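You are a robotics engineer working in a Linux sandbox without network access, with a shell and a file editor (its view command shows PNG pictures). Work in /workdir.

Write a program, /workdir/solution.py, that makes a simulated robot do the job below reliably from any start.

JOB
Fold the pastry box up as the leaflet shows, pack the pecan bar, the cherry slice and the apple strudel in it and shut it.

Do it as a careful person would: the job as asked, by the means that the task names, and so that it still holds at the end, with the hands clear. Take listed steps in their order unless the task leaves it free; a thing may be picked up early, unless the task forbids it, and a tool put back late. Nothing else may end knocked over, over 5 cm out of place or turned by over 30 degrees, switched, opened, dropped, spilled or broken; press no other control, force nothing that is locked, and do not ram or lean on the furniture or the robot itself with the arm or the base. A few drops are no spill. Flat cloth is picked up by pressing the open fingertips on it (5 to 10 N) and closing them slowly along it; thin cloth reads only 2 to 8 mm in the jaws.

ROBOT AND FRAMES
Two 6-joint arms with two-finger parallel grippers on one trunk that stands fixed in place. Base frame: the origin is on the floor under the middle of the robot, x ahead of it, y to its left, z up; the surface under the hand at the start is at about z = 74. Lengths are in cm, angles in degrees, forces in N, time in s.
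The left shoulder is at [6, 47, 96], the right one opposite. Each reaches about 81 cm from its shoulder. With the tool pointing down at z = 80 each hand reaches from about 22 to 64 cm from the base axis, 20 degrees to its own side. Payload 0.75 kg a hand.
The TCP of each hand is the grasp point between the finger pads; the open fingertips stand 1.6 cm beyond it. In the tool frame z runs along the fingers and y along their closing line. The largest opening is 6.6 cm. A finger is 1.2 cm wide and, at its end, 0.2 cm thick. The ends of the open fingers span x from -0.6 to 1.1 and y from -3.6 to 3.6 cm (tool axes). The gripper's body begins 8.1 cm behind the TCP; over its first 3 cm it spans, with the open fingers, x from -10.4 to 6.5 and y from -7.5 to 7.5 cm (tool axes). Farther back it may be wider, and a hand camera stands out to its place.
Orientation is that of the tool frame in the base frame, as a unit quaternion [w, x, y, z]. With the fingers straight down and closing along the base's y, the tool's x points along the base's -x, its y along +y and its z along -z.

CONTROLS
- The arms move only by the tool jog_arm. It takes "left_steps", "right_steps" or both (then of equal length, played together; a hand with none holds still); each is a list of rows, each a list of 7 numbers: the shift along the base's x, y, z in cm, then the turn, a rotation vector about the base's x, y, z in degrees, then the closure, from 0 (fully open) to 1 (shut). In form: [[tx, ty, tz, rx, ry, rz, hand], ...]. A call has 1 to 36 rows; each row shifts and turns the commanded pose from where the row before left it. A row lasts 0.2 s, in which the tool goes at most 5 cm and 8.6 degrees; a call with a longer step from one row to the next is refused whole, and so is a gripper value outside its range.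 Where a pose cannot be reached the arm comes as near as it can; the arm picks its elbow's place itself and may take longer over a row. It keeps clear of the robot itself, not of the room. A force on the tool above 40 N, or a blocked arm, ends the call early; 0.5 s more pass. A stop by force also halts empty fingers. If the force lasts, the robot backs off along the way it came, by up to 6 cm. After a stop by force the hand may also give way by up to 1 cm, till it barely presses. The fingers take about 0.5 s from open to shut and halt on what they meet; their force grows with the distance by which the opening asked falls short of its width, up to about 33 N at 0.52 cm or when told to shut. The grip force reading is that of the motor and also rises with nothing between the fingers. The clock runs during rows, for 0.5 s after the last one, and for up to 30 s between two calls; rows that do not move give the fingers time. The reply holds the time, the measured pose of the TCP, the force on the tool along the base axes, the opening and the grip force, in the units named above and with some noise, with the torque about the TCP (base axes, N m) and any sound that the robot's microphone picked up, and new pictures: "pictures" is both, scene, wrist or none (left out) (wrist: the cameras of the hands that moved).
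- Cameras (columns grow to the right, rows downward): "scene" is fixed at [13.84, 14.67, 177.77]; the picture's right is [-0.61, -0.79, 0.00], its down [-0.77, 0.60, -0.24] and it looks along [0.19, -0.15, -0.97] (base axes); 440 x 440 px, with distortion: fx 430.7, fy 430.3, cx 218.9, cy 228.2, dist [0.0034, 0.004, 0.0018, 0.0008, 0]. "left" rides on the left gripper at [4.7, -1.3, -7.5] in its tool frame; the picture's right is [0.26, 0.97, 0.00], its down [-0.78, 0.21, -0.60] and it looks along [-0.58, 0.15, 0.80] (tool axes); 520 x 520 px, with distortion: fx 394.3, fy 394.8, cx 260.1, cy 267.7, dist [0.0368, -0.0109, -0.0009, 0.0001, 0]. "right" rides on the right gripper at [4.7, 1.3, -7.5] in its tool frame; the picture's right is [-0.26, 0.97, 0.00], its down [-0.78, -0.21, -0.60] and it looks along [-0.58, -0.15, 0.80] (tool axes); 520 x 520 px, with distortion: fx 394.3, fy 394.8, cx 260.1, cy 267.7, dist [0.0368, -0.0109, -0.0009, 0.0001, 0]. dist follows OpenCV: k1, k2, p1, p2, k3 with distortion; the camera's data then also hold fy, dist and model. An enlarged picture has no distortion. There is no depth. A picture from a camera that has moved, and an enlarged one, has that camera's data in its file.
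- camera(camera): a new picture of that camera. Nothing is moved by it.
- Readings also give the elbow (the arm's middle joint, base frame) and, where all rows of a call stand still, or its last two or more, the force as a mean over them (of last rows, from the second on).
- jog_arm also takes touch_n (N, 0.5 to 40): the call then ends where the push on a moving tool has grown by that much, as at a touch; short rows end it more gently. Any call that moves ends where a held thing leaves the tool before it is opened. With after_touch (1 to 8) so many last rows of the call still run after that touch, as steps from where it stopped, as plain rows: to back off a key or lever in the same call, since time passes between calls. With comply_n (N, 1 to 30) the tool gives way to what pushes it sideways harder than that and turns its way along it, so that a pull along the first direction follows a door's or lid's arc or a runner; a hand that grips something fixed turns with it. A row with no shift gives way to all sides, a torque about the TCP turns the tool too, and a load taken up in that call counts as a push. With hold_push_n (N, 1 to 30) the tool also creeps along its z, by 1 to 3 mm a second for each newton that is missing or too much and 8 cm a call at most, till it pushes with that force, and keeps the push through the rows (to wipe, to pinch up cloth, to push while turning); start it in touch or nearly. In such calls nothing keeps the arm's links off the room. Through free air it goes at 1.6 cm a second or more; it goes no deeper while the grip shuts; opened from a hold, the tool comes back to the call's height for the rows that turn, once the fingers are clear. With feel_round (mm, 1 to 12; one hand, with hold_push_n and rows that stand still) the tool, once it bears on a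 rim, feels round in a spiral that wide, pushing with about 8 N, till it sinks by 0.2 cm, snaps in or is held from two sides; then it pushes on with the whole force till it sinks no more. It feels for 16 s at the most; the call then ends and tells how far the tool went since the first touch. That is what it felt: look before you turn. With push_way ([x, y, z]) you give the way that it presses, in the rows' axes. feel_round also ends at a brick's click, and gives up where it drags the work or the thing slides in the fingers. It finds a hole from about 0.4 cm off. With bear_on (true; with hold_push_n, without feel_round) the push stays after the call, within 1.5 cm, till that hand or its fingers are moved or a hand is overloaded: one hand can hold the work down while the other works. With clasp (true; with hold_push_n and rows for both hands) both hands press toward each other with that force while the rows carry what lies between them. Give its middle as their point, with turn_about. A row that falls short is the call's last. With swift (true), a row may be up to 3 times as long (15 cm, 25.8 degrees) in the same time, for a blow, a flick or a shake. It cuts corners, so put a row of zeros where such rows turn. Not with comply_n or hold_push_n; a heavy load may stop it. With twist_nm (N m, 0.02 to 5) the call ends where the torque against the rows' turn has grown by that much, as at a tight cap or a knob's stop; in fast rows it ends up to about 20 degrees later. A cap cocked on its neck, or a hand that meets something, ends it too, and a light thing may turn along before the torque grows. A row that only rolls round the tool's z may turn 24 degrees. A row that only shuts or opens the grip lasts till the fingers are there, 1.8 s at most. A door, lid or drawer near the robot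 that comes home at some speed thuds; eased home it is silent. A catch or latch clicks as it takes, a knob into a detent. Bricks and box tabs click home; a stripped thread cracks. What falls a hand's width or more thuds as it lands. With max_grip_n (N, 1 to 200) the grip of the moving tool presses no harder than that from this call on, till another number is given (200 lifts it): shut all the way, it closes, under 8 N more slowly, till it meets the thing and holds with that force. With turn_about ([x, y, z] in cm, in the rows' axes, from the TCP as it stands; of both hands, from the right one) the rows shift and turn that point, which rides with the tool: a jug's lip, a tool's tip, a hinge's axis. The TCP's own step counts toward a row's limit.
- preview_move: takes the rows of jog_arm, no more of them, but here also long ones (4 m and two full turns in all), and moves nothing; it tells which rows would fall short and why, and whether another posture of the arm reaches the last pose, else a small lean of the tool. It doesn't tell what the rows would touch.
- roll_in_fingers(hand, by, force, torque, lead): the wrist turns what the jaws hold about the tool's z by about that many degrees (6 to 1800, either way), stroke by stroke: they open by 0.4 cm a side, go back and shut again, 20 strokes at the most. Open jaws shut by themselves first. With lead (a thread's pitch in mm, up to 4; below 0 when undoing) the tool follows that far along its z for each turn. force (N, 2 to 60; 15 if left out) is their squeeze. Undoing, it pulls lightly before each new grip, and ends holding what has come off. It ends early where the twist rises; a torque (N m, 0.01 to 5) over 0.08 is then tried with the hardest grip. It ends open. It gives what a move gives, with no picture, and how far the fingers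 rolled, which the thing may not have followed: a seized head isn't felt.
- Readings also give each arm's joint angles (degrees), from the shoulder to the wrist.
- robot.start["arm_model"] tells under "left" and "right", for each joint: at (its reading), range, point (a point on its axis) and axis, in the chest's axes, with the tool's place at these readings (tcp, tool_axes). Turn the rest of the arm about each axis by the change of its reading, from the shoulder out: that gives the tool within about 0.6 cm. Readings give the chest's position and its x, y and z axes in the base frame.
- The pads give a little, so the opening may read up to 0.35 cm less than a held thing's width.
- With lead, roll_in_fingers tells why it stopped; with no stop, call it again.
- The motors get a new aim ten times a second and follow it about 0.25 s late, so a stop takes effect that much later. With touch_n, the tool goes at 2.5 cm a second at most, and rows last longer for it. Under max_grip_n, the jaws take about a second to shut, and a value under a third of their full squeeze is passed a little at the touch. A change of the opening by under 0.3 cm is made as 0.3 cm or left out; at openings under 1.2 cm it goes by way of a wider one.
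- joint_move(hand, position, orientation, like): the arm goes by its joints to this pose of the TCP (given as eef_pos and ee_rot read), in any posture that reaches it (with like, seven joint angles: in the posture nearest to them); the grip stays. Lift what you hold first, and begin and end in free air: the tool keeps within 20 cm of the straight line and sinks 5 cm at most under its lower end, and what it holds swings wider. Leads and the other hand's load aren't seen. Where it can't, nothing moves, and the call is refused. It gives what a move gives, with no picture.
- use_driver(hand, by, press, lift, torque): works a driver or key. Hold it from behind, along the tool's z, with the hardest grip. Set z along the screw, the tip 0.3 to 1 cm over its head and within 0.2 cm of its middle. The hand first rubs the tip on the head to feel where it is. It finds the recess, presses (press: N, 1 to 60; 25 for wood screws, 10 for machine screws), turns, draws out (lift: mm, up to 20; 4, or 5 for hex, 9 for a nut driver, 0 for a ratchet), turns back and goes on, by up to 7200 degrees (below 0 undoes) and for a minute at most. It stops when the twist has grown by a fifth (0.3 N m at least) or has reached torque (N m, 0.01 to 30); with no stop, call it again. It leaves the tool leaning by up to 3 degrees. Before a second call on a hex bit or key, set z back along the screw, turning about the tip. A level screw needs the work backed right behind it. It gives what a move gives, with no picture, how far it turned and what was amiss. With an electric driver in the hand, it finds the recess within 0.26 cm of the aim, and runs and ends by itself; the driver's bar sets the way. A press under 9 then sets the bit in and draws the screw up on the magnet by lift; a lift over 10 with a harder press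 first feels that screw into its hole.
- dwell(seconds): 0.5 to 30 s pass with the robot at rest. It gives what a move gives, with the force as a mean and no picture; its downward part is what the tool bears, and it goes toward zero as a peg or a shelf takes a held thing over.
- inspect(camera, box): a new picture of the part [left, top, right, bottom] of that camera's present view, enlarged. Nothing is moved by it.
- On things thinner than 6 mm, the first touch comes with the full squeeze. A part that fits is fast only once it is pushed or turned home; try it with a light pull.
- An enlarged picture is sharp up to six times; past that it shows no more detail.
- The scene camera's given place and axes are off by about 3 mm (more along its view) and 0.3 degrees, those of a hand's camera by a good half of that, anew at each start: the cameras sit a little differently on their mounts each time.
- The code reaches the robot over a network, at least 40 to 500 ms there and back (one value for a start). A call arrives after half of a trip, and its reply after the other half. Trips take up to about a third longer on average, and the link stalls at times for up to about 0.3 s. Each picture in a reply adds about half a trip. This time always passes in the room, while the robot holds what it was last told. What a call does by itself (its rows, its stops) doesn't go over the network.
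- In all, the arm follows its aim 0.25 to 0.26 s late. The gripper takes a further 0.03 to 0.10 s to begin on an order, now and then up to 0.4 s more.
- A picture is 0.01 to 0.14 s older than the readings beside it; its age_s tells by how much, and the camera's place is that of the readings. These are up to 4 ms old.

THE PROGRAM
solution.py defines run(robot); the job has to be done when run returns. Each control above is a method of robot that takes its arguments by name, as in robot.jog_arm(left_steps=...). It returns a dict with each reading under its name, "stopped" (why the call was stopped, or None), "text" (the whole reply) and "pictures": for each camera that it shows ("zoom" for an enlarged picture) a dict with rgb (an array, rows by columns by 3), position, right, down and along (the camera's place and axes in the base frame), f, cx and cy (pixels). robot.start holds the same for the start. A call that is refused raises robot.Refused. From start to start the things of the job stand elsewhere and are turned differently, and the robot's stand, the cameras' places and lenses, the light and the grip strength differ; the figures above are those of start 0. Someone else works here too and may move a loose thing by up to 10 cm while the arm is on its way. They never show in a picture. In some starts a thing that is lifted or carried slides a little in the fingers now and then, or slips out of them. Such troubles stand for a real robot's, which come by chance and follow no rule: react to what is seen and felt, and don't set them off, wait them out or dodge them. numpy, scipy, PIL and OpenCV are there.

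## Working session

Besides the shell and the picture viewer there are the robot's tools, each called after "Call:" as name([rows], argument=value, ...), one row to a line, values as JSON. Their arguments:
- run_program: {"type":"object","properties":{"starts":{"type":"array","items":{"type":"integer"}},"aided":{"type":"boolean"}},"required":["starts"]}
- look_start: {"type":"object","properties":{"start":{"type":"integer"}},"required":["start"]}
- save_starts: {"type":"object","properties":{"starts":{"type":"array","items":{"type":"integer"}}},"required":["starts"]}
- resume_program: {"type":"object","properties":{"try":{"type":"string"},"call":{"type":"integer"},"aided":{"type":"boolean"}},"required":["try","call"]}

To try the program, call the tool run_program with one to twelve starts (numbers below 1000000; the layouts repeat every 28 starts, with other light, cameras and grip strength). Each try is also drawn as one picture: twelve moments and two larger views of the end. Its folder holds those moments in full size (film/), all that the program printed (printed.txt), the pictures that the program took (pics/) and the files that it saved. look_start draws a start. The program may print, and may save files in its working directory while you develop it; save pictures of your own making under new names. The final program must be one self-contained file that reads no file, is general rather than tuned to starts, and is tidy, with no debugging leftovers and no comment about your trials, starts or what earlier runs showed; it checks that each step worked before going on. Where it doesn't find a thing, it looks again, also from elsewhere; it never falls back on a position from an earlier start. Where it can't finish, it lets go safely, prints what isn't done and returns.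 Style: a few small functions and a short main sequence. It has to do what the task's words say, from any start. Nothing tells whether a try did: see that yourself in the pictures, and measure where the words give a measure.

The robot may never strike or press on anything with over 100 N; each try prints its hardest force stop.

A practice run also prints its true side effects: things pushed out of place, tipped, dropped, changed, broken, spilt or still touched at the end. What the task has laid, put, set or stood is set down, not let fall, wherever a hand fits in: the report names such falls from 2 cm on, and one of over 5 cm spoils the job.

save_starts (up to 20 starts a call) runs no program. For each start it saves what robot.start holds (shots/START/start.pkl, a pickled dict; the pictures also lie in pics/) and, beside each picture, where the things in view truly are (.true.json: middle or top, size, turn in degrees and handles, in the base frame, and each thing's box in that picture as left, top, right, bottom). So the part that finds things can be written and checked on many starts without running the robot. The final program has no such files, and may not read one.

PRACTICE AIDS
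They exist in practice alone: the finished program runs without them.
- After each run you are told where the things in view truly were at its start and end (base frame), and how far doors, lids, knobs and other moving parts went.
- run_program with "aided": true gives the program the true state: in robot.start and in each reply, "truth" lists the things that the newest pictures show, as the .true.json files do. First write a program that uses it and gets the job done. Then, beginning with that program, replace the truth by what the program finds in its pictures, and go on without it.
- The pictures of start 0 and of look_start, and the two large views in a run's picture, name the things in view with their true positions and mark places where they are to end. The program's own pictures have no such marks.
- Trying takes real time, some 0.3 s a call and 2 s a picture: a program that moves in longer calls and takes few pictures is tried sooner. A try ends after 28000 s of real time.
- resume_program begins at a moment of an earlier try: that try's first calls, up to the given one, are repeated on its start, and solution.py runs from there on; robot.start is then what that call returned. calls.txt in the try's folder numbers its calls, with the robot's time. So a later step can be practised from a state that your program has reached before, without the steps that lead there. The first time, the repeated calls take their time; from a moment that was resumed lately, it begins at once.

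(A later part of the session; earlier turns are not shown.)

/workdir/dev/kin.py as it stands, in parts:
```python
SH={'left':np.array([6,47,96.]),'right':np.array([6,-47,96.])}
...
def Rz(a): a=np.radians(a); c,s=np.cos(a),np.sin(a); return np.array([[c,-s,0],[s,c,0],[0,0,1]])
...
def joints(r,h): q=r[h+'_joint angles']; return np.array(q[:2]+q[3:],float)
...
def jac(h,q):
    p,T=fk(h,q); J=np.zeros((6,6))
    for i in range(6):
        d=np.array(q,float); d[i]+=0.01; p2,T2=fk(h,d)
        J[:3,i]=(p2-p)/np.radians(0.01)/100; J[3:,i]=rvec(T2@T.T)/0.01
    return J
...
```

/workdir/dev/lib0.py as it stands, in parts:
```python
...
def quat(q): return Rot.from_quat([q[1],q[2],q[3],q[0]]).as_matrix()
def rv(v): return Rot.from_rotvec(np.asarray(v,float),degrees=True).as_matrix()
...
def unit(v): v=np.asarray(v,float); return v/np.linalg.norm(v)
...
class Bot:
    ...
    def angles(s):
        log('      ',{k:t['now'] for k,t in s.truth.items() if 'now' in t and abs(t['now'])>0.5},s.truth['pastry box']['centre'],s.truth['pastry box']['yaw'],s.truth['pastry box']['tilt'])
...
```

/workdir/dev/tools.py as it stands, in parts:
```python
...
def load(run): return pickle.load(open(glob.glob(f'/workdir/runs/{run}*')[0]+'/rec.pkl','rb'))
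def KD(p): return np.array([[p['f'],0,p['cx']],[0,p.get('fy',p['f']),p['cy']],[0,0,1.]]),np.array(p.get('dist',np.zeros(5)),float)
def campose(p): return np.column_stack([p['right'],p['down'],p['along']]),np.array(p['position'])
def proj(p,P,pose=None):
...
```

View /workdir/pics/t.png

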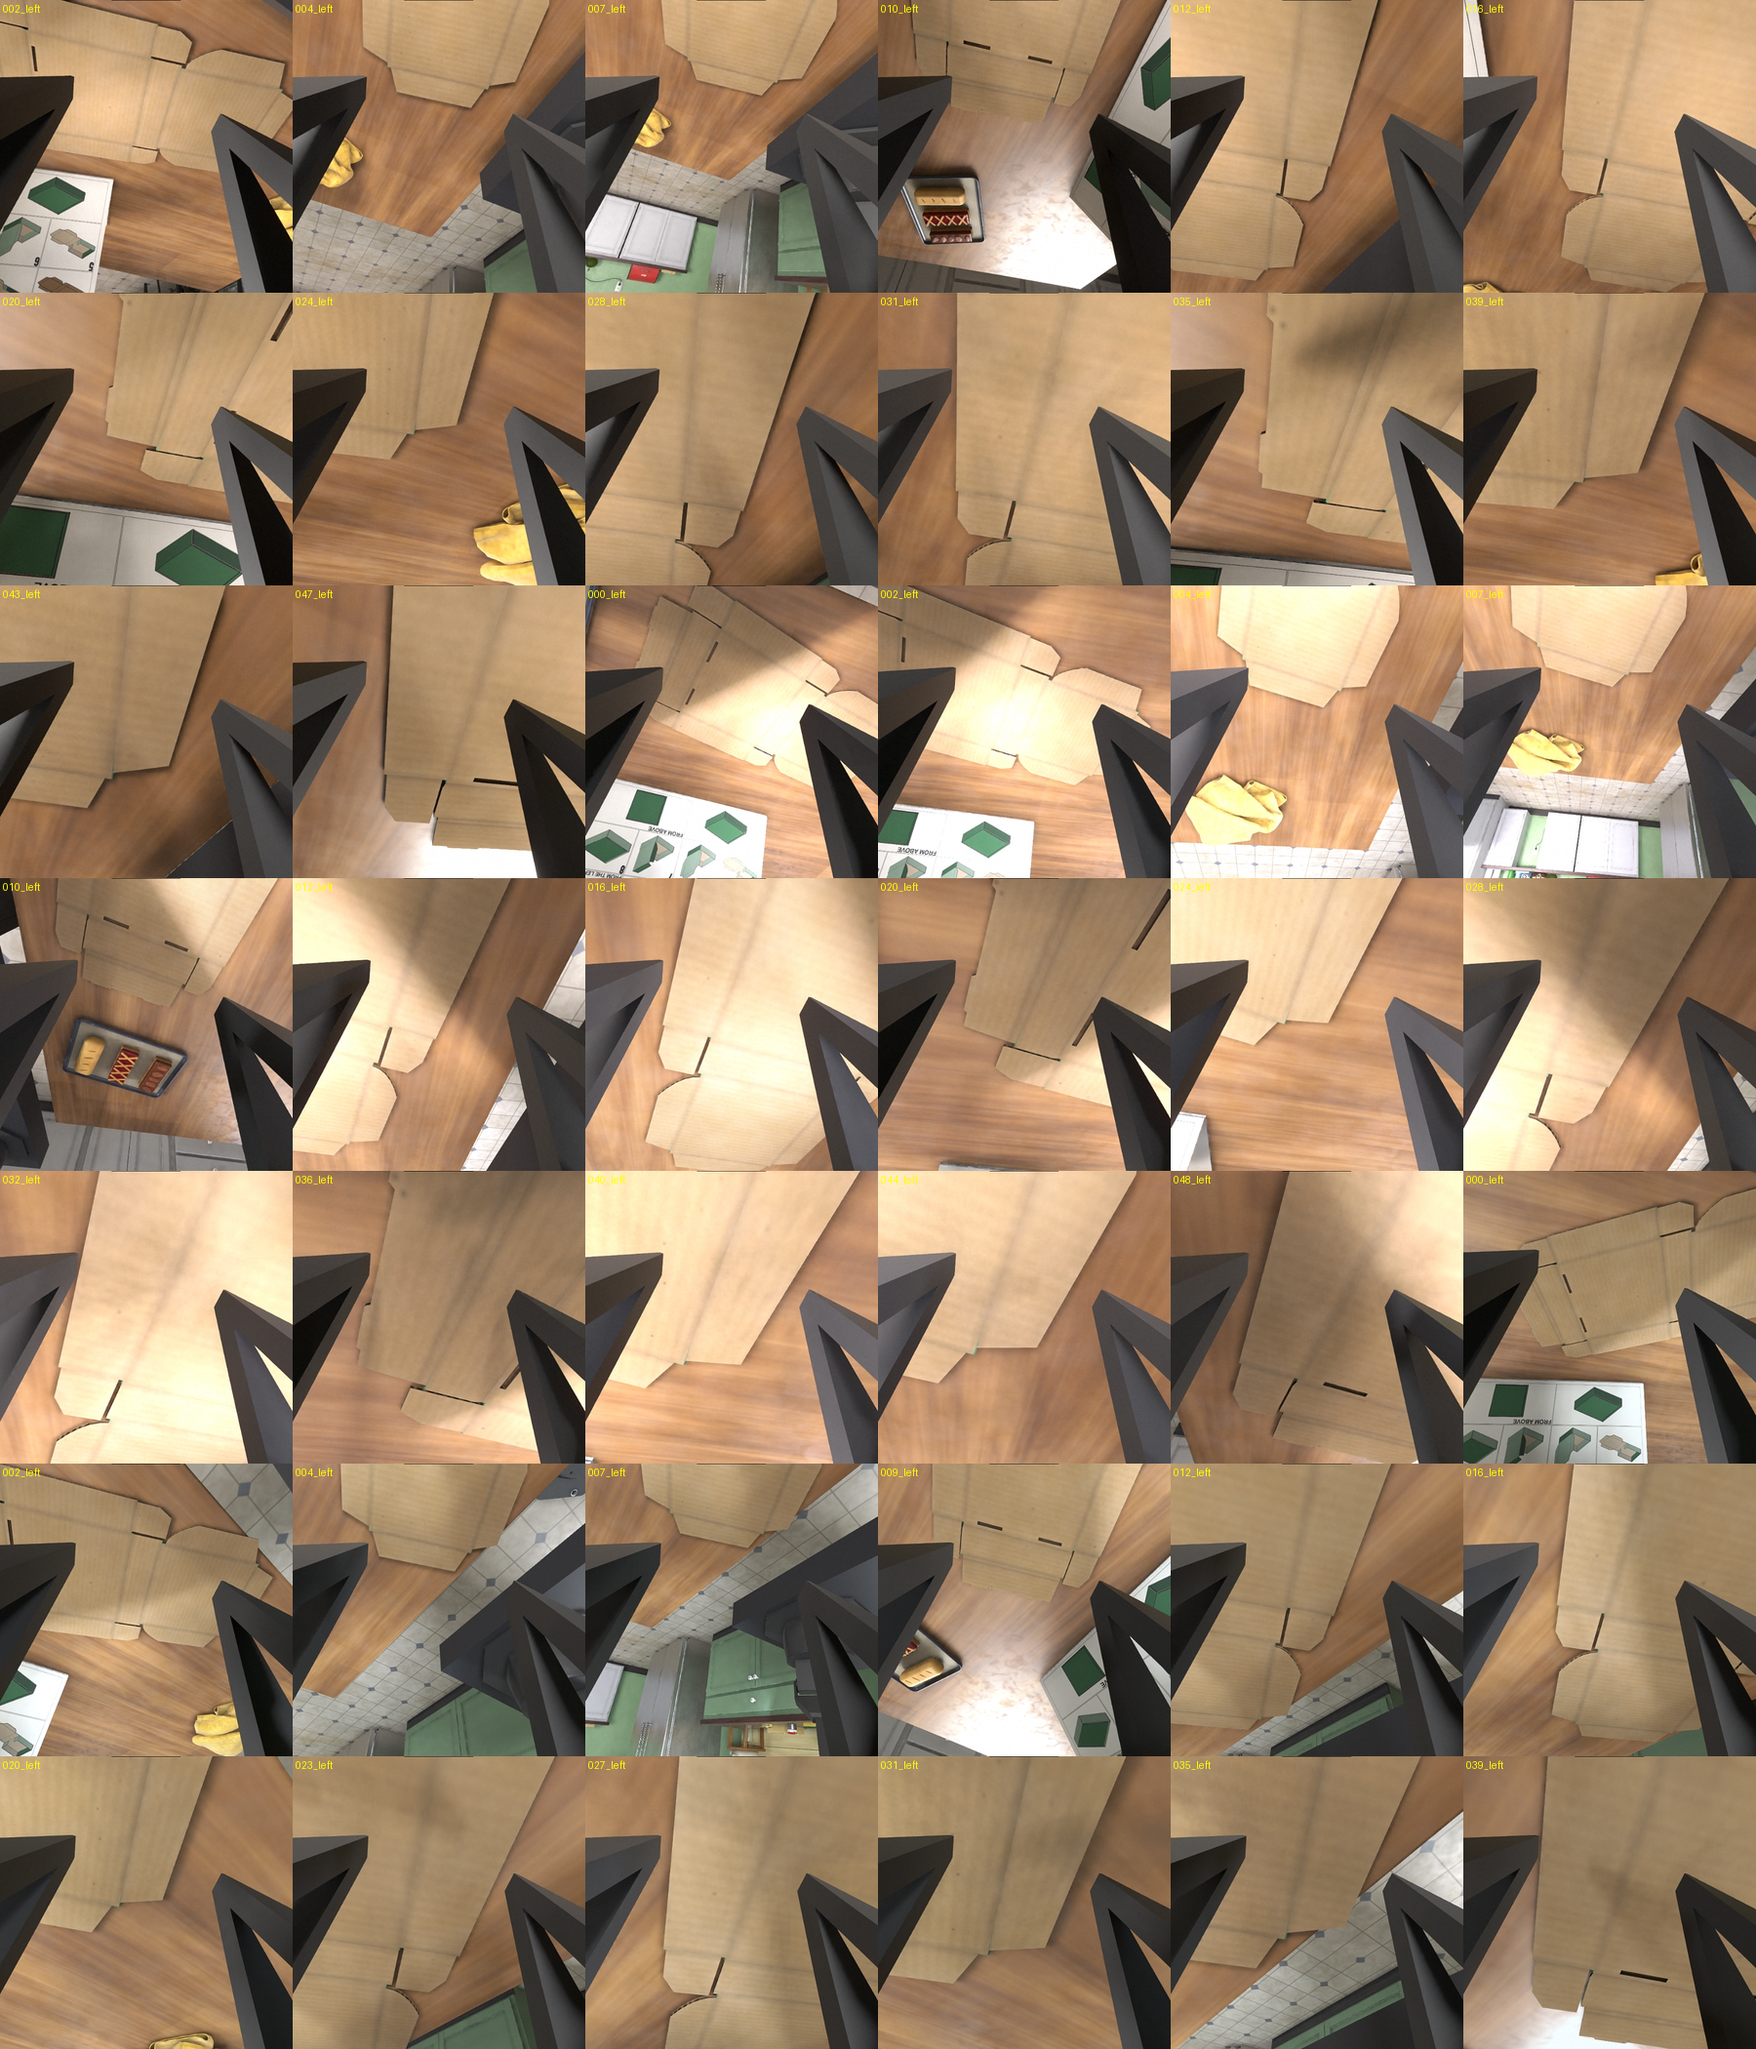

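```bash
cd /workdir/dev; cat > vis.py <<'E'
# ---------------------------------------------------------------- the box and how it is seen
THICK = 0.3


def symmetric(half):
    return half + [(-x, y) for x, y in half[::-1]]


def box_panels():
    """name: (parent, point on its crease, crease axis, outline), all on the flat blank."""
    tab = [(2.9, -18.4), (3.1, -18.7), (6.15, -18.7), (6.35, -18.4)]
    panels = {
        'base': (None, (0, 0), (1, 0), symmetric([(8.4, -8.9), (8.4, 8.9)])),
        'front': ('base', (0, -8.9), (-1, 0), symmetric([(8.55, -13.4), (8.55, -8.9)])),
        'top': ('front', (0, -13.4), (-1, 0), symmetric([(8.15, -14.1), (8.15, -13.4)])),
        'inner': ('top', (0, -14.1), (-1, 0), symmetric(tab + [(7.85, -18.4), (8.1, -14.1)])),
        'back': ('base', (0, 8.9), (1, 0), symmetric([(8.4, 8.9), (8.4, 13.4)])),
        'lid': ('back', (0, 13.4), (1, 0), symmetric([(7.95, 13.4), (7.95, 30.2)])),
        'flap': ('lid', (0, 30.2), (1, 0), symmetric([(7.5, 30.2), (6.3, 33.9)]))}
    wing = [(7.95, 14.05), (8.7, 14.2), (9.9, 14.8), (10.85, 15.7), (11.45, 16.85), (11.65, 18.1),
            (11.65, 28.1), (7.95, 29.5)]
    for s, name in ((-1, 'left'), (1, 'right')):
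        def flip(points):
            return [(s * x, y) for x, y in points][::s]
        panels[name] = ('base', (s * 8.4, 0), (0, -s),
                        flip([(8.4, -8.6), (12.9, -8.6), (12.9, 8.6), (8.4, 8.6)]))
        panels[name + ' front ear'] = (name, (0, -8.6), (-1, 0), flip(
            [(8.73, -14.4), (11.72, -14.4), (12.72, -12.4), (12.72, -8.6), (8.73, -8.6)]))
        panels[name + ' back ear'] = (name, (0, 8.6), (1, 0), flip(
            [(8.73, 8.6), (12.72, 8.6), (12.72, 11.8), (11.72, 13.8), (8.73, 13.8)]))
        panels[name + ' wing'] = ('lid', (s * 7.95, 0), (0, -s), flip(wing))
    return panels


PANELS = box_panels()
NAMES = list(PANELS)
SLOTS = [[(x0, -8.45), (x0, -8.0), (x1, -8.0), (x1, -8.45)] for x0, x1 in ((-6.45, -2.8), (2.8, 6.45))]


def chart_cells(points):
    return (np.asarray(points)[..., :2] + (14, 20)) * 40


def draw_chart():
    chart = np.full((2240, 1120), 255, np.uint8)
    for i, name in enumerate(NAMES):
        cv2.fillPoly(chart, [np.int32(chart_cells(PANELS[name][3]))], i)
    return chart


CHART = draw_chart()


def panel_at(points):
    cell = np.clip(np.nan_to_num(chart_cells(points)), 0, (1119, 2239)).astype(int)
    return CHART[cell[..., 1], cell[..., 0]]


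def rim_samples(step=0.25):
    """Points along all rims: panel, place, outward normal, panel on the other side (or 255)."""
    rows = []
    for i, outline in [(i, PANELS[n][3]) for i, n in enumerate(NAMES)] + [(0, s) for s in SLOTS]:
        outline = np.array(outline, float)
        for a, b in zip(outline, np.roll(outline, -1, 0)):
            n = max(1, int(np.linalg.norm(b - a) / step))
            out = unit([b[1] - a[1], a[0] - b[0]])
            for t in (np.arange(n) + 0.5) / n:
                p = a + t * (b - a)
                other = panel_at(p + 0.08 * out)
                rows.append([i, *p, *out, 255 if other == i else other])
    rows = np.array(rows)
    return rows[:, 0].astype(int), rows[:, 1:3], rows[:, 3:5], rows[:, 5].astype(int)


RIM_PANEL, RIM_POINT, RIM_OUT, RIM_OTHER = rim_samples()


def descends(name, ancestor):
    return name is not None and (name == ancestor or descends(PANELS[name][0], ancestor))


class Box:
    """Pose of the box and the angles of its creases."""

    def __init__(self, p, R, angles=None):
        self.p, self.R = np.array(p, float), np.array(R, float)
        self.angles = dict(angles or {n: 0.0 for n in NAMES})

    def copy(self):
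        return Box(self.p, self.R, self.angles)

    def frames(self):
        """name: (rotation, shift) that takes a point of the flat blank to where it is now."""
        out = {}
        for name, (parent, point, axis, _) in PANELS.items():
            R, p = out[parent] if parent else (self.R, self.p)
            turn, pivot = rv(np.array([*axis, 0]) * self.angles[name]), np.array([*point, THICK / 2])
            out[name] = (R @ turn, p + R @ (pivot - turn @ pivot))
        return out

    def point(self, xyz, name='base'):
        R, p = self.frames()[name]
        return np.asarray(xyz, float) @ R.T + p

    def stepped(self, step, centre, free):
        """Moved by step: turn about centre (3), shift (3), then the free creases."""
        turn = rv(step[:3])
        box = Box(centre + turn @ (self.p - centre) + step[3:6], turn @ self.R, self.angles)
        for name, change in zip(free, step[6:]):
            box.angles[name] += change
        return box

    def edges(self, eye):
        """The edges seen from eye: points, directions, weights, panels."""
        frames = self.frames()
        R = np.array([frames[n][0] for n in NAMES])
        p = np.array([frames[n][1] for n in NAMES])
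        local_eye = np.einsum('kji,kj->ki', R, eye - p)
        view = local_eye[RIM_PANEL]
        rim_seen = ((view[:, :2] - RIM_POINT) * RIM_OUT).sum(1) > 0
        bend = np.array([self.angles[n] for n in NAMES])[np.maximum(RIM_PANEL, RIM_OTHER % 255)]
        crease = RIM_OTHER != 255
        points, weights, index = [], [], []
        for z, face_seen in ((THICK, view[:, 2] > THICK), (0.0, view[:, 2] < 0)):
            weight = np.where(face_seen != rim_seen, 1.0, 0.5 * face_seen)
            weight = np.where(crease, 0.4 * face_seen * (bend > 30), weight)
            inset = crease * (z / 2) * np.tan(np.radians(np.clip(bend, 0, 110) / 2))
            keep = np.flatnonzero(weight > 0)
            points.append(np.column_stack([RIM_POINT - inset[:, None] * RIM_OUT, np.full(len(bend), z)])[keep])
            weights.append(weight[keep])
            index.append(keep)
        points, weights, index = map(np.concatenate, (points, weights, index))
        panel = RIM_PANEL[index]
        along = np.column_stack([-RIM_OUT[index, 1], RIM_OUT[index, 0], 0 * index])
        points = np.einsum('nij,nj->ni', R[panel], points) + p[panel]
        along = np.einsum('nij,nj->ni', R[panel], along)
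        seen = np.ones(len(points), bool)
        for k in range(len(NAMES)):
            local = (points - p[k]) @ R[k]
            face = THICK if local_eye[k, 2] > THICK / 2 else 0.0
            t = (face - local[:, 2]) / (local_eye[k, 2] - local[:, 2] + 1e-9)
            hit = local + t[:, None] * (local_eye[k] - local)
            seen &= ~((t > 0.004) & (t < 1) & (panel_at(hit) == k) & (panel != k))
        return points[seen], along[seen], weights[seen], panel[seen]

    def motions(self, points, panel, centre, free):
        """How the points move with each entry of a step."""
        rad, frames = np.pi / 180, self.frames()
        columns = [rad * np.cross(e, points - centre) for e in np.eye(3)]
        columns += [np.tile(e, (len(points), 1)) for e in np.eye(3)]
        for name in free:
            _, point, axis, _ = PANELS[name]
            R, p = frames[name]
            carried = np.array([descends(n, name) for n in NAMES])[panel]
            columns.append(rad * carried[:, None] * np.cross(R @ [*axis, 0], points - R @ [*point, THICK / 2] - p))
        return np.stack(columns, -1)


def finger_corners(side, opening):
    return np.array([(x, side * (opening / 2 + y), z) for z, xs, ys in
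                     ((1.6, (-0.07, 0.9), (0, 0.2)), (-8.1, (-2.1, 2.9), (0.0, 4.3))) for x in xs for y in ys])


class View:
    """An undistorted picture with its camera, and maps of how edge-like each pixel is."""
    TURNS = 12

    def __init__(self, picture, hand_pose=None, opening=None):
        self.eye = np.array(picture['position'], float)
        self.axes = np.column_stack([picture['right'], picture['down'], picture['along']])
        self.f = np.array([picture['f'], picture.get('fy', picture['f'])])
        self.c = np.array([picture['cx'], picture['cy']])
        K = np.array([[self.f[0], 0, self.c[0]], [0, self.f[1], self.c[1]], [0, 0, 1]])
        dist = np.array(picture.get('dist', np.zeros(5)), float)
        self.rgb = cv2.undistort(np.ascontiguousarray(picture['rgb'], np.uint8), K, dist)
        self.size = np.array(self.rgb.shape[1::-1])
        self.clear = np.zeros(self.rgb.shape[:2], np.uint8)
        self.clear[8:-8, 6:-6] = 1
        if hand_pose is not None:
            self.hide_fingers(hand_pose, opening)
        self.tensor = self.edge_tensor()
        self.maps = {}

    def pixels(self, points):
        q = (np.asarray(points, float) - self.eye) @ self.axes
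        return q[..., :2] / np.maximum(q[..., 2:], 0.3) * self.f + self.c

    def hide_fingers(self, pose, opening):
        mask = np.zeros_like(self.clear)
        for side in (-1, 1):
            corners = finger_corners(side, opening)
            corners[4:] = corners[:4] + 0.8 * (corners[4:] - corners[:4])
            cv2.fillConvexPoly(mask, cv2.convexHull(np.int32(self.pixels(corners @ pose[1].T + pose[0]))), 1)
        self.clear[cv2.dilate(mask, np.ones((23, 23))) > 0] = 0

    def edge_tensor(self):
        log = np.log(cv2.GaussianBlur(np.float32(self.rgb), (0, 0), 0.9) + 12)
        r, g, b = cv2.split(log)
        xx = yy = xy = 0
        for channel in ((r + g + b) / 3, 3.5 * (r - g), 1.5 * (g - b)):
            dx, dy = (cv2.Sobel(channel, cv2.CV_32F, i, 1 - i, scale=1 / 8) for i in (1, 0))
            xx, yy, xy = xx + dx * dx, yy + dy * dy, xy + dx * dy
        return np.dstack([xx - yy, 2 * xy, xx + yy]) * self.clear[..., None]

    def edge_maps(self, blur):
        """For each direction of an edge's normal, how near each pixel is to such an edge (0 to 1)."""
        if blur not in self.maps:
            shrink = max(1, blur // 2)
            maps = []
            for a in np.arange(self.TURNS) * 2 * np.pi / self.TURNS:
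                m = self.tensor @ np.float32([np.cos(a), np.sin(a), -0.4]) / 0.6
                m = np.maximum(m, 0) / (self.tensor[..., 2] + 0.035 ** 2)
                m = cv2.dilate(cv2.blur(m, (3, 3)), np.ones((shrink + 1 - shrink % 2,) * 2))[::shrink, ::shrink]
                maps.append(cv2.GaussianBlur(m, (0, 0), 0.6 * blur / shrink))
            maps = np.array(maps)
            maps[:, [0, -1]] = maps[:, :, [0, -1]] = 0
            self.maps[blur] = maps, shrink
        return self.maps[blur]

    def linearised(self, box, centre, free, margin=0):
        """Pixels of the box's edges, their normals, weights and how they move with a step."""
        points, along, weight, panel = box.edges(self.eye)
        uv = self.pixels(points)
        keep = ((points - self.eye) @ self.axes[:, 2] > 2) & (uv > -margin).all(1) & (uv < self.size + margin).all(1)
        if not margin:
            cell = np.clip(uv, 0, self.size - 1).astype(int)
            keep &= self.clear[cell[:, 1], cell[:, 0]] > 0
        points, along, weight, panel, uv = (a[keep] for a in (points, along, weight, panel, uv))
        q = (points - self.eye) @ self.axes
        project = (self.axes.T[None, :2] - (q[:, :2] / q[:, 2:])[..., None] * self.axes[:, 2]) \
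            * (self.f / q[:, 2:])[..., None]
        tangent = np.einsum('nij,nj->ni', project, along)
        length = np.linalg.norm(tangent, axis=1) + 1e-9
        normal = np.column_stack([-tangent[:, 1], tangent[:, 0]]) / length[:, None]
        return uv, normal, weight * np.sqrt(length / 25), project @ box.motions(points, panel, centre, free), panel


def search(view, box, centre, free, spread, blurs, rng):
    """The step, drawn from ever narrower clouds, that lays the box's edges best on the picture's."""
    mean, cov = np.zeros(len(spread)), np.diag(spread ** 2)
    for blur in blurs:
        uv, normal, weight, moves, _ = view.linearised(box.stepped(mean, centre, free), centre, free, 4 * blur)
        if len(uv) < 10:
            break
        pick = rng.permutation(len(uv))[:260]
        weight = weight[pick] * len(uv) / len(pick)
        maps, shrink = view.edge_maps(blur)
        turn = np.round(np.arctan2(normal[pick, 1], normal[pick, 0]) / np.pi * View.TURNS).astype(int) % View.TURNS
        base, flat = mean, np.float32(moves[pick].transpose(2, 1, 0).reshape(len(mean), -1))
        for count in (2500, 800, 800):
            steps = rng.multivariate_normal(mean, cov, count, method='cholesky')
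            cell = ((np.float32(steps - base) @ flat).reshape(count, 2, -1) + np.float32(uv[pick].T)) / shrink + 0.5
            u, v = (np.clip(cell[:, i], 0, maps.shape[2 - i] - 1).astype(np.int32) for i in (0, 1))
            score = maps[turn, v, u] @ weight - 1.5 * ((steps / spread) ** 2).sum(1)
            best = steps[np.argsort(-score)[:30]]
            mean = best.mean(0)
            cov = 0.75 * np.cov(best.T) * 1.3 + 0.25 * cov
    return mean


def polish(view, box, centre, free, spread, step):
    """Least squares on the nearest edges. Gives the step, its covariance, and each edge point's support."""
    for reach in (7, 5, 4, 3, 3):
        uv, normal, weight, moves, panel = view.linearised(box.stepped(step, centre, free), centre, free)
        if len(uv) < 10:
            return step, np.diag(spread ** 2), np.zeros(0), weight[:0], panel[:0]
        offsets = np.arange(-reach, reach + 0.1, 0.5)
        at = np.float32(uv[:, None] + offsets[:, None] * normal[:, None])
        tensor = cv2.remap(view.tensor, at[..., 0], at[..., 1], cv2.INTER_LINEAR)
        twice = np.column_stack([normal[:, 0] ** 2 - normal[:, 1] ** 2, 2 * normal[:, 0] * normal[:, 1], -0.4 + 0 * weight])
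        power = np.maximum(np.einsum('nkc,nc->nk', tensor, twice) / 0.6, 0)
        peak = np.zeros_like(power, bool)
        peak[:, 1:-1] = (power[:, 1:-1] >= power[:, :-2]) & (power[:, 1:-1] > power[:, 2:])
        strength = peak * power / (tensor[..., 2] + 0.025 ** 2) * np.exp(-2 * (offsets / reach) ** 2)
        miss, support = offsets[strength.argmax(1)], strength.max(1)
        J = np.einsum('ni,nip->np', normal, moves)
        w = 0.05 * weight * support
        H = (J.T * w) @ J + np.diag(spread ** -2.0)
        step = step + np.linalg.solve(H, J.T @ (w * miss) - step / spread ** 2)
    return step, np.linalg.inv(H), support, weight, panel


def fit(view, box, centre, turn, shift, free=None, tries=2):
    """The box as the picture shows it, near the given one. free: crease name -> how far off it may be."""
    free = free or {}
    spread = np.array([*np.broadcast_to(turn, 3), *np.broadcast_to(shift, 3), *free.values()], float)
    rng, found = np.random.default_rng(0), []
    for attempt in range(tries + 1):
        step = search(view, box, centre, free, spread, (16, 8, 4, 2)[attempt % 2:], rng) if attempt else 0 * spread
        step, cov, support, weight, panel = polish(view, box, centre, free, spread, step)
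        found.append(((support - 0.1) @ weight - 1.5 * ((step / spread) ** 2).sum(), step, cov, support, weight, panel))
    _, step, cov, support, weight, panel = max(found, key=lambda f: f[0])
    result = box.stepped(step, centre, free)
    result.quality = support @ weight / (weight.sum() + 10)
    result.doubt = np.sqrt(np.diag(cov))
    result.step, result.scores = step, [round(f[0]) for f in found]
    return result
E
cat >> tools.py <<'E'
exec(open('/workdir/dev/vis.py').read())
TN={'front':'front wall','top':'wall top','inner':'inner wall','back':'back wall','lid':'lid','flap':'lid flap','left':'left side','right':'right side','left wing':'left lid wing','right wing':'right lid wing'}
def overlay(v,box,col=(0,0,255),im=None):
    im=v.rgb.copy() if im is None else im
    im=im//1; 
    uv,n,w,m,pn=v.linearised(box,box.p,{})
    for (x,y) in uv: cv2.circle(im,(int(x*4+.5),int(y*4+.5)),4,col,-1,cv2.LINE_AA,2)
    c,_=cv2.findContours(v.clear,cv2.RETR_LIST,cv2.CHAIN_APPROX_SIMPLE); cv2.drawContours(im,c,-1,(0,200,0))
    return im
def sheet(ims,cols,sz=None,name='t'):
    ims=[cv2.resize(i,(sz,sz),interpolation=cv2.INTER_AREA) if sz else i for i in ims]
    while len(ims)%cols: ims.append(ims[0]*0)
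    out(np.vstack([np.hstack(ims[i:i+cols]) for i in range(0,len(ims),cols)]),name)
def hview(r,h): return View(r['pictures'][h],(np.array(r[h+'_eef_pos']),quat(r[h+'_ee_rot'])),r[h+'_opening'])
E
cat > t.py <<'E'
exec(open('/workdir/dev/tools.py').read())
ims=[];D={}
for run in ('021_start2/','021_start22','021_start15'):
    rec=pickle.load(open(f'/workdir/runs/{run}/rec.pkl','rb')); D[run]=[]
    t=[x for x in rec[0][1]['truth'] if x['name']=='pastry box'][0]
    B=Box([*t['centre'][:2],74],Rz(t['yaw']))
    for tag,r,c in rec:
        if 'left' not in (r.get('pictures') or {}): continue
        t0=time.time(); v=hview(r,'left'); p=np.array(r['left_eef_pos'])
        F=fit(v,B,p,3,1.0)
        T=quat(r['left_ee_rot'])
        print(f'{tag:6s} q={F.quality:.2f}',F.scores,'rot',F.step[:3].round(1),'tool',(T.T@F.step[:3]).round(1),'sh',F.step[3:6],'sd',F.doubt,f'{time.time()-t0:.1f}s')
        D[run].append((joints(r,'left'),p,T,F.step,F.doubt,F.quality))
        ims.append(overlay(v,F))
pickle.dump(D,open('/tmp/D.pkl','wb'))
sheet(ims[:15],5,340)
E
python3 t.py
```

```text
start  q=0.82 [7, 331, 331] rot [ 1.7 -2.1 -4. ] tool [-1.8 -2.1  4. ] sh [ 0.43 -0.2   0.07] sd [0.5  0.52 0.16 0.27 0.31 0.22] 0.3s
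over1  q=0.81 [12, 271, 271] rot [ 2.  -1.4 -5. ] tool [-2.3 -1.   4.9] sh [0.68 0.07 0.16] sd [0.48 0.4  0.18 0.17 0.29 0.18] 0.2s
over2  q=0.79 [26, 90, 90] rot [ 2.2 -0.1 -4.5] tool [-0.3 -2.2  4.5] sh [0.36 0.41 0.07] sd [1.23 1.42 0.69 0.78 0.65 0.17] 0.2s
over3  q=0.78 [2, 91, 91] rot [ 1.8 -0.  -4.1] tool [ 1.2 -1.8  3.9] sh [0.57 0.26 0.5 ] sd [1.01 1.   0.8  0.66 0.57 0.32] 0.2s
over4  q=0.82 [63, 203, 203] rot [ 2.4 -2.1 -4.1] tool [-1.7  2.8  4. ] sh [ 0.15 -0.31  0.02] sd [0.74 1.05 0.42 0.57 0.36 0.12] 0.2s
left   q=0.82 [3, 141, 141] rot [ 1.4 -1.5 -6.3] tool [ 1.2 -1.7  6.3] sh [ 0.11 -0.29  0.04] sd [0.81 1.11 0.23 0.18 0.22 0.28] 0.2s
right  q=0.80 [5, 150, 150] rot [ 2.1 -1.5 -5.3] tool [ 1.1 -2.4  5.2] sh [-0.   -0.16  0.03] sd [0.39 0.41 0.18 0.12 0.17 0.23] 0.2s
inner  q=0.83 [21, 156, 156] rot [ 1.6 -2.1 -4.8] tool [-2.1 -1.8  4.8] sh [ 0.21 -0.14 -0.07] sd [0.77 0.39 0.31 0.13 0.15 0.09] 0.2s
flap   q=0.82 [9, 61, 61] rot [ 1.7  1.6 -6. ] tool [-1.4  1.9  6. ] sh [0.27 0.07 0.05] sd [1.53 2.36 0.84 0.39 0.3  0.53] 0.2s
left   q=0.76 [2, 109, 109] rot [-0.1 -0.6 -6.1] tool [ 0.6 -0.1  6.1] sh [ 0.17 -0.07  0.2 ] sd [1.61 1.81 0.66 0.24 0.34 0.3 ] 0.2s
right  q=0.76 [2, 96, 96] rot [ 2.4 -1.1 -5.5] tool [ 0.6 -2.7  5.5] sh [-0.05 -0.26 -0.06] sd [1.15 1.7  0.23 0.14 0.23 0.24] 0.2s
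inner  q=0.80 [1, 124, 124] rot [ 1.5 -2.1 -5.1] tool [-2.  -1.8  5.1] sh [ 0.21 -0.14 -0.06] sd [0.51 0.59 0.28 0.08 0.05 0.11] 0.2s
flap   q=0.83 [9, 69, 68] rot [ 1.4  2.2 -6. ] tool [-1.   2.4  6. ] sh [ 0.13 -0.18  0.14] sd [1.   2.2  1.02 0.22 0.14 0.42] 0.1s
wing   q=0.84 [16, 66, 65] rot [-1.2 -0.  -5.9] tool [0.2 1.2 5.9] sh [ 0.08 -0.3   0.4 ] sd [2.22 1.15 0.95 0.11 0.19 0.37] 0.1s
left2  q=0.80 [13, 144, 144] rot [ 1.5 -0.9 -6.6] tool [-0.6  1.7  6.6] sh [ 0.27 -0.4   0.01] sd [0.47 0.5  0.22 0.07 0.16 0.21] 0.2s
start  q=0.80 [218, 263, 263] rot [-0.8 -1.2  1.4] tool [ 0.8 -1.2 -1.4] sh [-0.09 -0.53  0.09] sd [0.62 0.53 0.24 0.26 0.38 0.26] 0.2s
over1  q=0.81 [214, 280, 280] rot [-0.8 -1.4  1.2] tool [ 1.3 -0.9 -1.3] sh [-0.14 -0.45  0.03] sd [0.41 0.4  0.15 0.19 0.24 0.16] 0.2s
over2  q=0.82 [47, 100, 100] rot [-0.1 -1.4  1.4] tool [ 1.2  0.7 -1.5] sh [-0.01  0.11 -0.08] sd [1.32 1.32 0.63 0.72 0.7  0.16] 0.2s
over3  q=0.82 [37, 91, 91] rot [-0.4 -1.9  1.2] tool [ 0.9  1.3 -1.7] sh [ 0.01 -0.09 -0.17] sd [1.14 0.97 0.77 0.65 0.68 0.31] 0.2s
over4  q=0.80 [142, 188, 188] rot [-0.2 -1.4  1.4] tool [-1.1 -0.8 -1.4] sh [ 0.18 -0.42 -0.13] sd [0.9  0.99 0.45 0.54 0.47 0.13] 0.2s
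left   q=0.80 [71, 150, 150] rot [-0.7 -1.3  0.9] tool [ 0.8  1.2 -0.9] sh [-0.19 -0.61 -0.17] sd [0.37 0.93 0.27 0.2  0.15 0.29] 0.2s
right  q=0.81 [65, 165, 165] rot [-0.1 -1.8  1.1] tool [ 1.5  1.  -1.1] sh [-0.14 -0.37 -0.02] sd [0.5  0.38 0.2  0.08 0.21 0.26] 0.2s
flap   q=0.82 [68, 68, 68] rot [-0.2 -0.8  1.1] tool [ 0.5 -0.6 -1.1] sh [-0.1   0.14  0.07] sd [2.06 1.87 0.76 0.31 0.37 0.52] 0.2s
left   q=0.80 [9, 119, 120] rot [-0.4 -0.6  0.6] tool [ 0.3  0.7 -0.6] sh [-0.24 -0.67 -0.3 ] sd [1.26 1.64 0.49 0.14 0.28 0.26] 0.2s
right  q=0.78 [41, 113, 113] rot [ 0.3 -0.8  1.1] tool [ 0.8  0.1 -1.1] sh [-0.04 -0.46 -0.19] sd [1.34 1.75 0.23 0.17 0.25 0.25] 0.2s
flap   q=0.82 [76, 76, 76] rot [-0.2 -1.   1.1] tool [ 0.6 -0.8 -1.1] sh [-0.21 -0.02  0.  ] sd [1.81 1.61 0.87 0.15 0.2  0.41] 0.1s
wing   q=0.82 [11, 72, 72] rot [-0.2 -0.9  0.5] tool [ 0.7  0.6 -0.5] sh [-0.22 -0.45 -0.16] sd [1.61 1.8  0.92 0.2  0.15 0.38] 0.1s
left2  q=0.81 [27, 140, 140] rot [-0.4 -1.5  0.8] tool [-1.1 -1.1 -0.8] sh [-0.24 -0.51 -0.07] sd [0.54 0.49 0.27 0.08 0.18 0.2 ] 0.2s
start  q=0.75 [-4, 157, 157] rot [0.2 3.5 2.8] tool [-0.2  3.5 -2.8] sh [-0.45  0.44 -0.27] sd [0.6  0.92 0.29 0.43 0.31 0.2 ] 0.2s
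over1  q=0.81 [-14, 279, 279] rot [0.2 4.4 2.8] tool [-1.3  4.3 -2.7] sh [-0.12  0.79 -0.08] sd [0.42 0.35 0.14 0.17 0.25 0.15] 0.3s
over2  q=0.84 [7, 101, 101] rot [-2.2  2.3  2.4] tool [-2.8  1.5 -2.4] sh [-0.5  -0.33 -0.12] sd [1.25 1.37 0.62 0.74 0.68 0.17] 0.2s
over3  q=0.81 [15, 94, 94] rot [-0.4  2.7  2.8] tool [-3.6 -0.3 -1.5] sh [-0.43  0.23 -0.17] sd [1.09 0.98 0.76 0.65 0.66 0.3 ] 0.2s
over4  q=0.78 [-8, 174, 174] rot [0.5 3.6 2.4] tool [ 3.4  1.4 -2.4] sh [-0.37  0.37 -0.14] sd [0.91 1.06 0.45 0.58 0.45 0.13] 0.2s
left   q=0.82 [4, 156, 156] rot [0.5 3.2 4.3] tool [-3.1 -1.3 -4.2] sh [ 0.29  0.92 -0.01] sd [0.35 0.73 0.22 0.17 0.19 0.28] 0.2s
right  q=0.82 [22, 156, 157] rot [-1.1  3.4  3.6] tool [-3.6  0.2 -3.5] sh [ 0.09  0.43 -0.01] sd [0.51 0.45 0.2  0.07 0.22 0.27] 0.2s
inner  q=0.81 [1, 111, 102] rot [-0.2  3.9  2.6] tool [-0.9  3.8 -2.6] sh [ 0.02  0.91 -0.22] sd [0.89 0.63 0.34 0.18 0.15 0.13] 0.2s
flap   q=0.80 [17, 61, 61] rot [-1.2  0.4  3.9] tool [ 1.   0.7 -3.9] sh [-0.29 -0.16 -0.69] sd [1.93 2.05 0.74 0.35 0.39 0.54] 0.2s
left   q=0.77 [9, 105, 105] rot [1.8 2.  4.4] tool [-1.5 -2.2 -4.4] sh [ 0.29  0.93 -0.15] sd [1.38 1.83 0.45 0.15 0.3  0.3 ] 0.3s
right  q=0.77 [21, 100, 100] rot [0.  2.2 4. ] tool [-2.2 -0.6 -4. ] sh [ 0.11  0.51 -0.2 ] sd [1.25 1.68 0.29 0.16 0.25 0.26] 0.2s
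inner  q=0.81 [-5, 105, 105] rot [0.  3.3 3.2] tool [-0.9  3.3 -3.1] sh [ 0.13  0.93 -0.35] sd [0.54 1.02 0.3  0.11 0.04 0.22] 0.2s
flap   q=0.82 [10, 74, 73] rot [-0.6  0.4  4.1] tool [ 0.5  0.6 -4.1] sh [-0.08  0.29 -0.69] sd [1.47 1.84 0.85 0.19 0.19 0.42] 0.2s
wing   q=0.85 [8, 72, 72] rot [-0.5  2.5  5.1] tool [-2.5 -0.2 -5.1] sh [ 0.05  0.74 -0.05] sd [1.6  1.7  0.74 0.18 0.17 0.39] 0.2s
left2  q=0.81 [-6, 138, 137] rot [1.  3.4 4.6] tool [ 3.   1.9 -4.6] sh [ 0.18  1.28 -0.23] sd [0.59 0.47 0.28 0.05 0.17 0.22] 0.2s
```

View /workdir/pics/t.png

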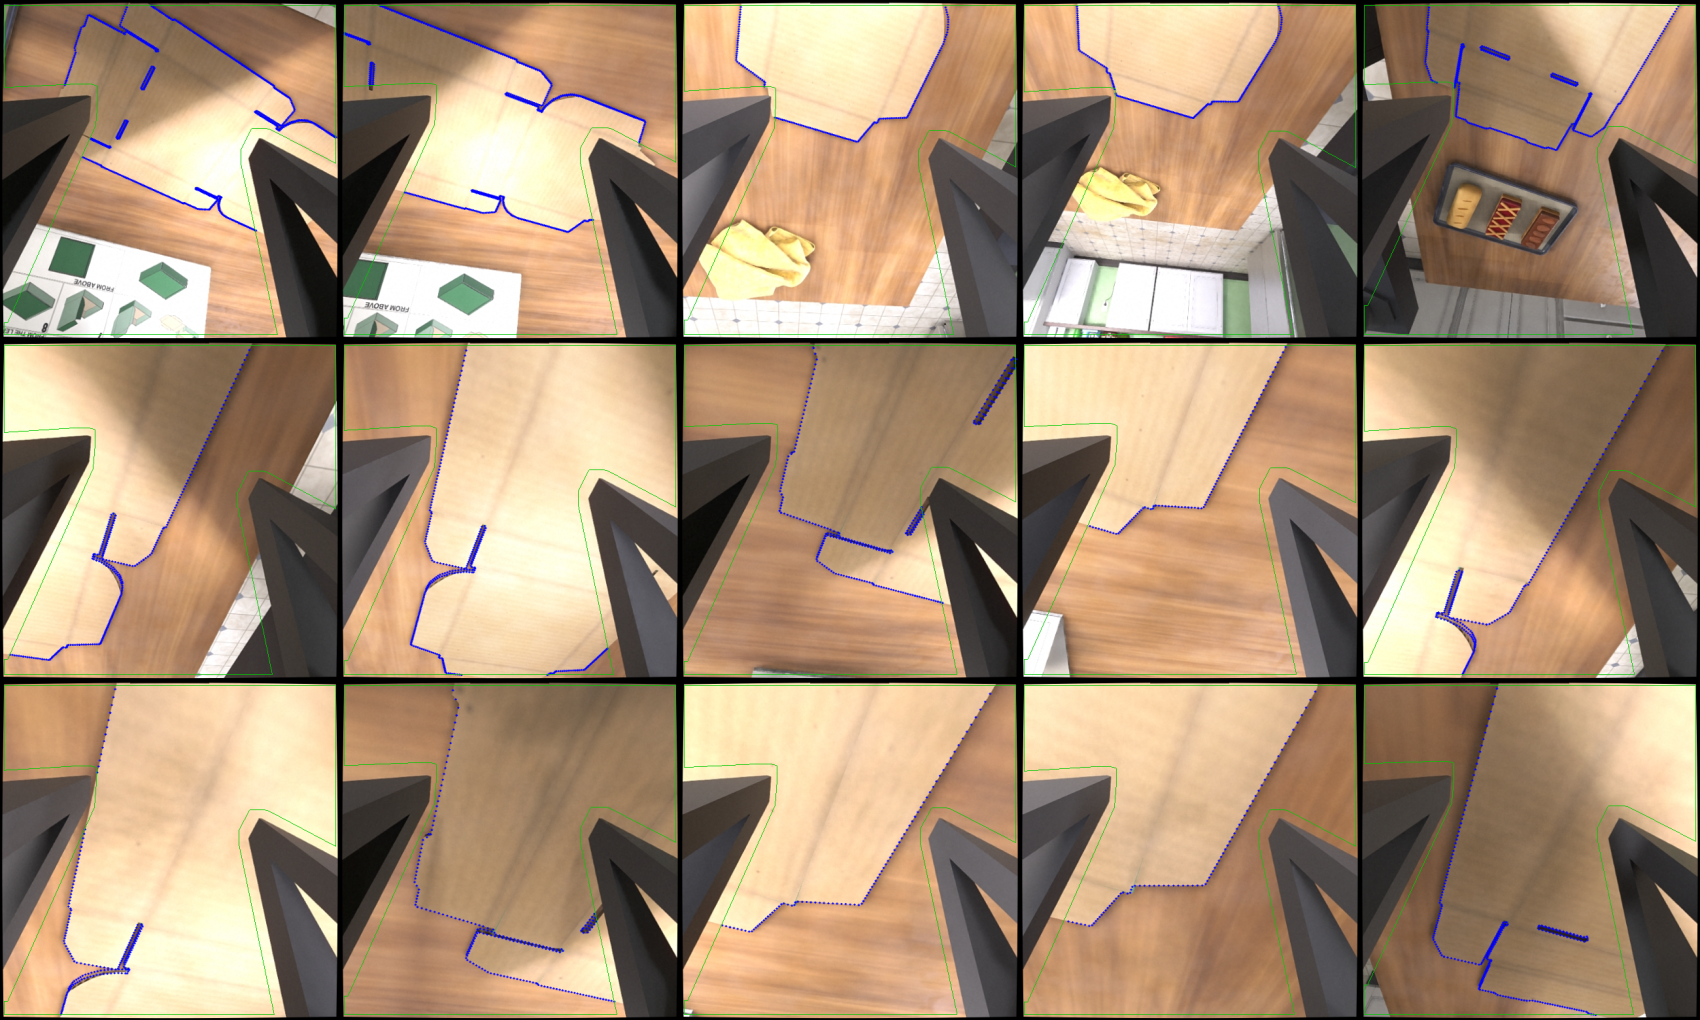

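```bash
cd /workdir/dev; cat > t.py <<'E'
exec(open('/workdir/dev/tools.py').read())
DD={}
for run in ('021_start2/','021_start22','021_start15'):
    rec=pickle.load(open(f'/workdir/runs/{run}/rec.pkl','rb'))
    t=[x for x in rec[0][1]['truth'] if x['name']=='pastry box'][0]
    B=Box([*t['centre'][:2],74],Rz(t['yaw'])); D=[]
    for tag,r,c in rec:
        if 'left' not in (r.get('pictures') or {}): continue
        v=hview(r,'left'); p=np.array(r['left_eef_pos']); T=quat(r['left_ee_rot'])
        F=fit(v,B,p,3,1.0)
        st,cov,*_=polish(v,F,p,{},np.array([30,30,30,10,10,10.]),np.zeros(6))
        D.append((tag,joints(r,'left'),p,T,F.step+st,cov))
    for mode in ('q','q+base','q+base+cam'):
        def A_(q,p,T):
            J=jac('left',q); J=np.vstack([J[3:],J[:3]*100*np.pi/180])
            bx=np.zeros((6,3)); bx[2,0]=1; bx[3:,0]=np.cross([0,0,np.pi/180],p-B.p); bx[3,1]=bx[4,2]=1
            cols=[-J,bx]; pr=[3]*6+[.4,.05,.05]
            if 'base' in mode:
                M=np.eye(6)
                for k in range(3): M[3:,k]=np.cross(np.eye(3)[k]*np.pi/180,p-SH['left'])
                cols.append(M); pr+=[.5]*3+[.5]*3
            if 'cam' in mode:
                cols.append(np.block([[T,0*T],[0*T,T]])); pr+=[.3]*3+[.2]*3
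            return np.hstack(cols),np.array(pr,float)
        H=0;g=0
        for tag,q,p,T,s,cov in D:
            A,pr=A_(q,p,T); W=np.linalg.inv(cov*.25+np.diag([.2]*3+[.05]*3)**2); H=H+A.T@W@A; g=g+A.T@W@s
        x=np.linalg.solve(H+np.diag(pr**-2),g)
        res=np.array([s-A_(q,p,T)[0]@x for tag,q,p,T,s,cov in D])
        print(run,mode,x,'\n    med|res|',np.median(abs(res),0),'max',abs(res).max(0))
    if run[-3:]=='t15':
        for d,e in zip(D,res): print(d[0],e,np.sqrt(np.diag(d[5])))
E
python3 t.py
```

```text
021_start2/ q [-1.05 -0.39  0.59  2.88 -0.47  4.    0.48  0.08 -0.1 ] 
    med|res| [0.47 0.22 0.15 0.16 0.06 0.1 ] max [1.63 1.99 0.57 0.6  0.6  0.3 ]
021_start2/ q+base [-0.73 -0.36  0.52  2.97 -0.45  3.87  0.11  0.   -0.   -0.04  0.31 -0.01  0.   -0.31  0.18] 
    med|res| [0.53 0.24 0.1  0.16 0.06 0.06] max [1.65 1.68 0.59 0.44 0.61 0.29]
021_start2/ q+base+cam [-0.85 -0.24  0.42  3.03 -0.49  3.69  0.08  0.   -0.   -0.04  0.27 -0.03  0.09 -0.35  0.16  0.15  0.1   0.04 -0.04  0.13  0.06] 
    med|res| [0.42 0.19 0.09 0.07 0.05 0.07] max [1.55 1.58 0.66 0.55 0.6  0.27]
021_start22 q [-0.82  0.15 -0.43  0.77  1.76 -1.56  0.68 -0.23  0.14] 
    med|res| [0.47 0.26 0.08 0.04 0.11 0.08] max [0.83 1.27 0.42 0.25 0.37 0.32]
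021_start22 q+base [-0.18  0.18  0.16  0.8   1.59 -1.32  0.29 -0.01 -0.    0.18  0.34 -0.   -0.73 -0.15 -0.04] 
    med|res| [0.4  0.27 0.07 0.03 0.11 0.1 ] max [0.82 1.16 0.4  0.19 0.3  0.34]
021_start22 q+base+cam [-0.21  0.16  0.11  0.81  1.64 -1.35  0.27 -0.01 -0.    0.17  0.29 -0.01 -0.69 -0.14 -0.03 -0.09  0.03 -0.01  0.03  0.04  0.  ] 
    med|res| [0.34 0.29 0.06 0.03 0.08 0.09] max [0.89 1.19 0.39 0.2  0.34 0.35]
021_start15 q [ 2.09 -0.39  0.19 -3.23 -2.5  -1.32 -1.22  0.29 -0.21] 
    med|res| [0.42 0.17 0.14 0.1  0.15 0.07] max [0.91 0.44 0.24 0.39 0.28 0.24]
021_start15 q+base [ 1.03 -0.28 -0.22 -3.28 -2.54 -1.5  -0.38  0.01  0.   -0.07 -0.25  0.02  0.94  0.27 -0.07] 
    med|res| [0.28 0.19 0.15 0.1  0.12 0.07] max [0.84 0.46 0.25 0.37 0.36 0.19]
021_start15 q+base+cam [ 1.06 -0.19 -0.3  -3.21 -2.46 -1.51 -0.38  0.01  0.   -0.01 -0.15  0.03  0.95  0.26  0.04  0.04  0.11 -0.01  0.11 -0.06  0.01] 
    med|res| [0.32 0.19 0.15 0.03 0.13 0.1 ] max [0.86 0.56 0.25 0.3  0.42 0.26]
start [ 0.42 -0.56  0.17 -0.3  -0.24 -0.07] [0.65 1.08 0.3  0.51 0.34 0.22]
over1 [-0.2   0.23 -0.03  0.05  0.14  0.12] [0.43 0.36 0.14 0.18 0.26 0.15]
over2 [-0.8   0.1   0.14  0.03  0.42 -0.03] [2.48 3.13 1.16 1.7  1.35 0.17]
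over3 [-0.55 -0.02  0.19  0.04  0.35  0.13] [1.71 1.42 1.06 0.97 1.03 0.42]
over4 [ 0.5  -0.19  0.13 -0.09 -0.32  0.03] [1.1  1.47 0.54 0.81 0.55 0.14]
left [-0.12 -0.09 -0.01  0.05 -0.05  0.09] [0.37 0.76 0.23 0.18 0.2  0.3 ]
right [-0.06 -0.12 -0.02 -0.02 -0.08  0.12] [0.53 0.46 0.2  0.08 0.23 0.29]
inner [-0.14 -0.18 -0.15 -0.03  0.01 -0.03] [0.95 0.64 0.34 0.18 0.16 0.13]
flap [-0.32 -0.49 -0.16  0.01  0.15 -0.26] [4.36 5.85 1.73 0.87 0.59 1.3 ]
left [ 0.66  0.47 -0.25  0.01 -0.13 -0.12] [1.47 2.15 0.49 0.17 0.29 0.34]
right [ 0.86 -0.12  0.2   0.07 -0.15 -0.1 ] [1.46 1.98 0.32 0.19 0.26 0.3 ]
inner [-0.05 -0.49 -0.05  0.03 -0.02 -0.09] [0.55 1.09 0.31 0.11 0.04 0.24]
flap [-0.14 -0.39 -0.15  0.06  0.13 -0.2 ] [2.29 3.22 1.48 0.22 0.23 0.71]
wing [-0.69 -0.37  0.16  0.    0.06  0.12] [2.56 2.6  1.12 0.19 0.18 0.59]
left2 [ 0.13  0.05 -0.06  0.01  0.05  0.01] [0.6  0.47 0.28 0.05 0.17 0.22]
```

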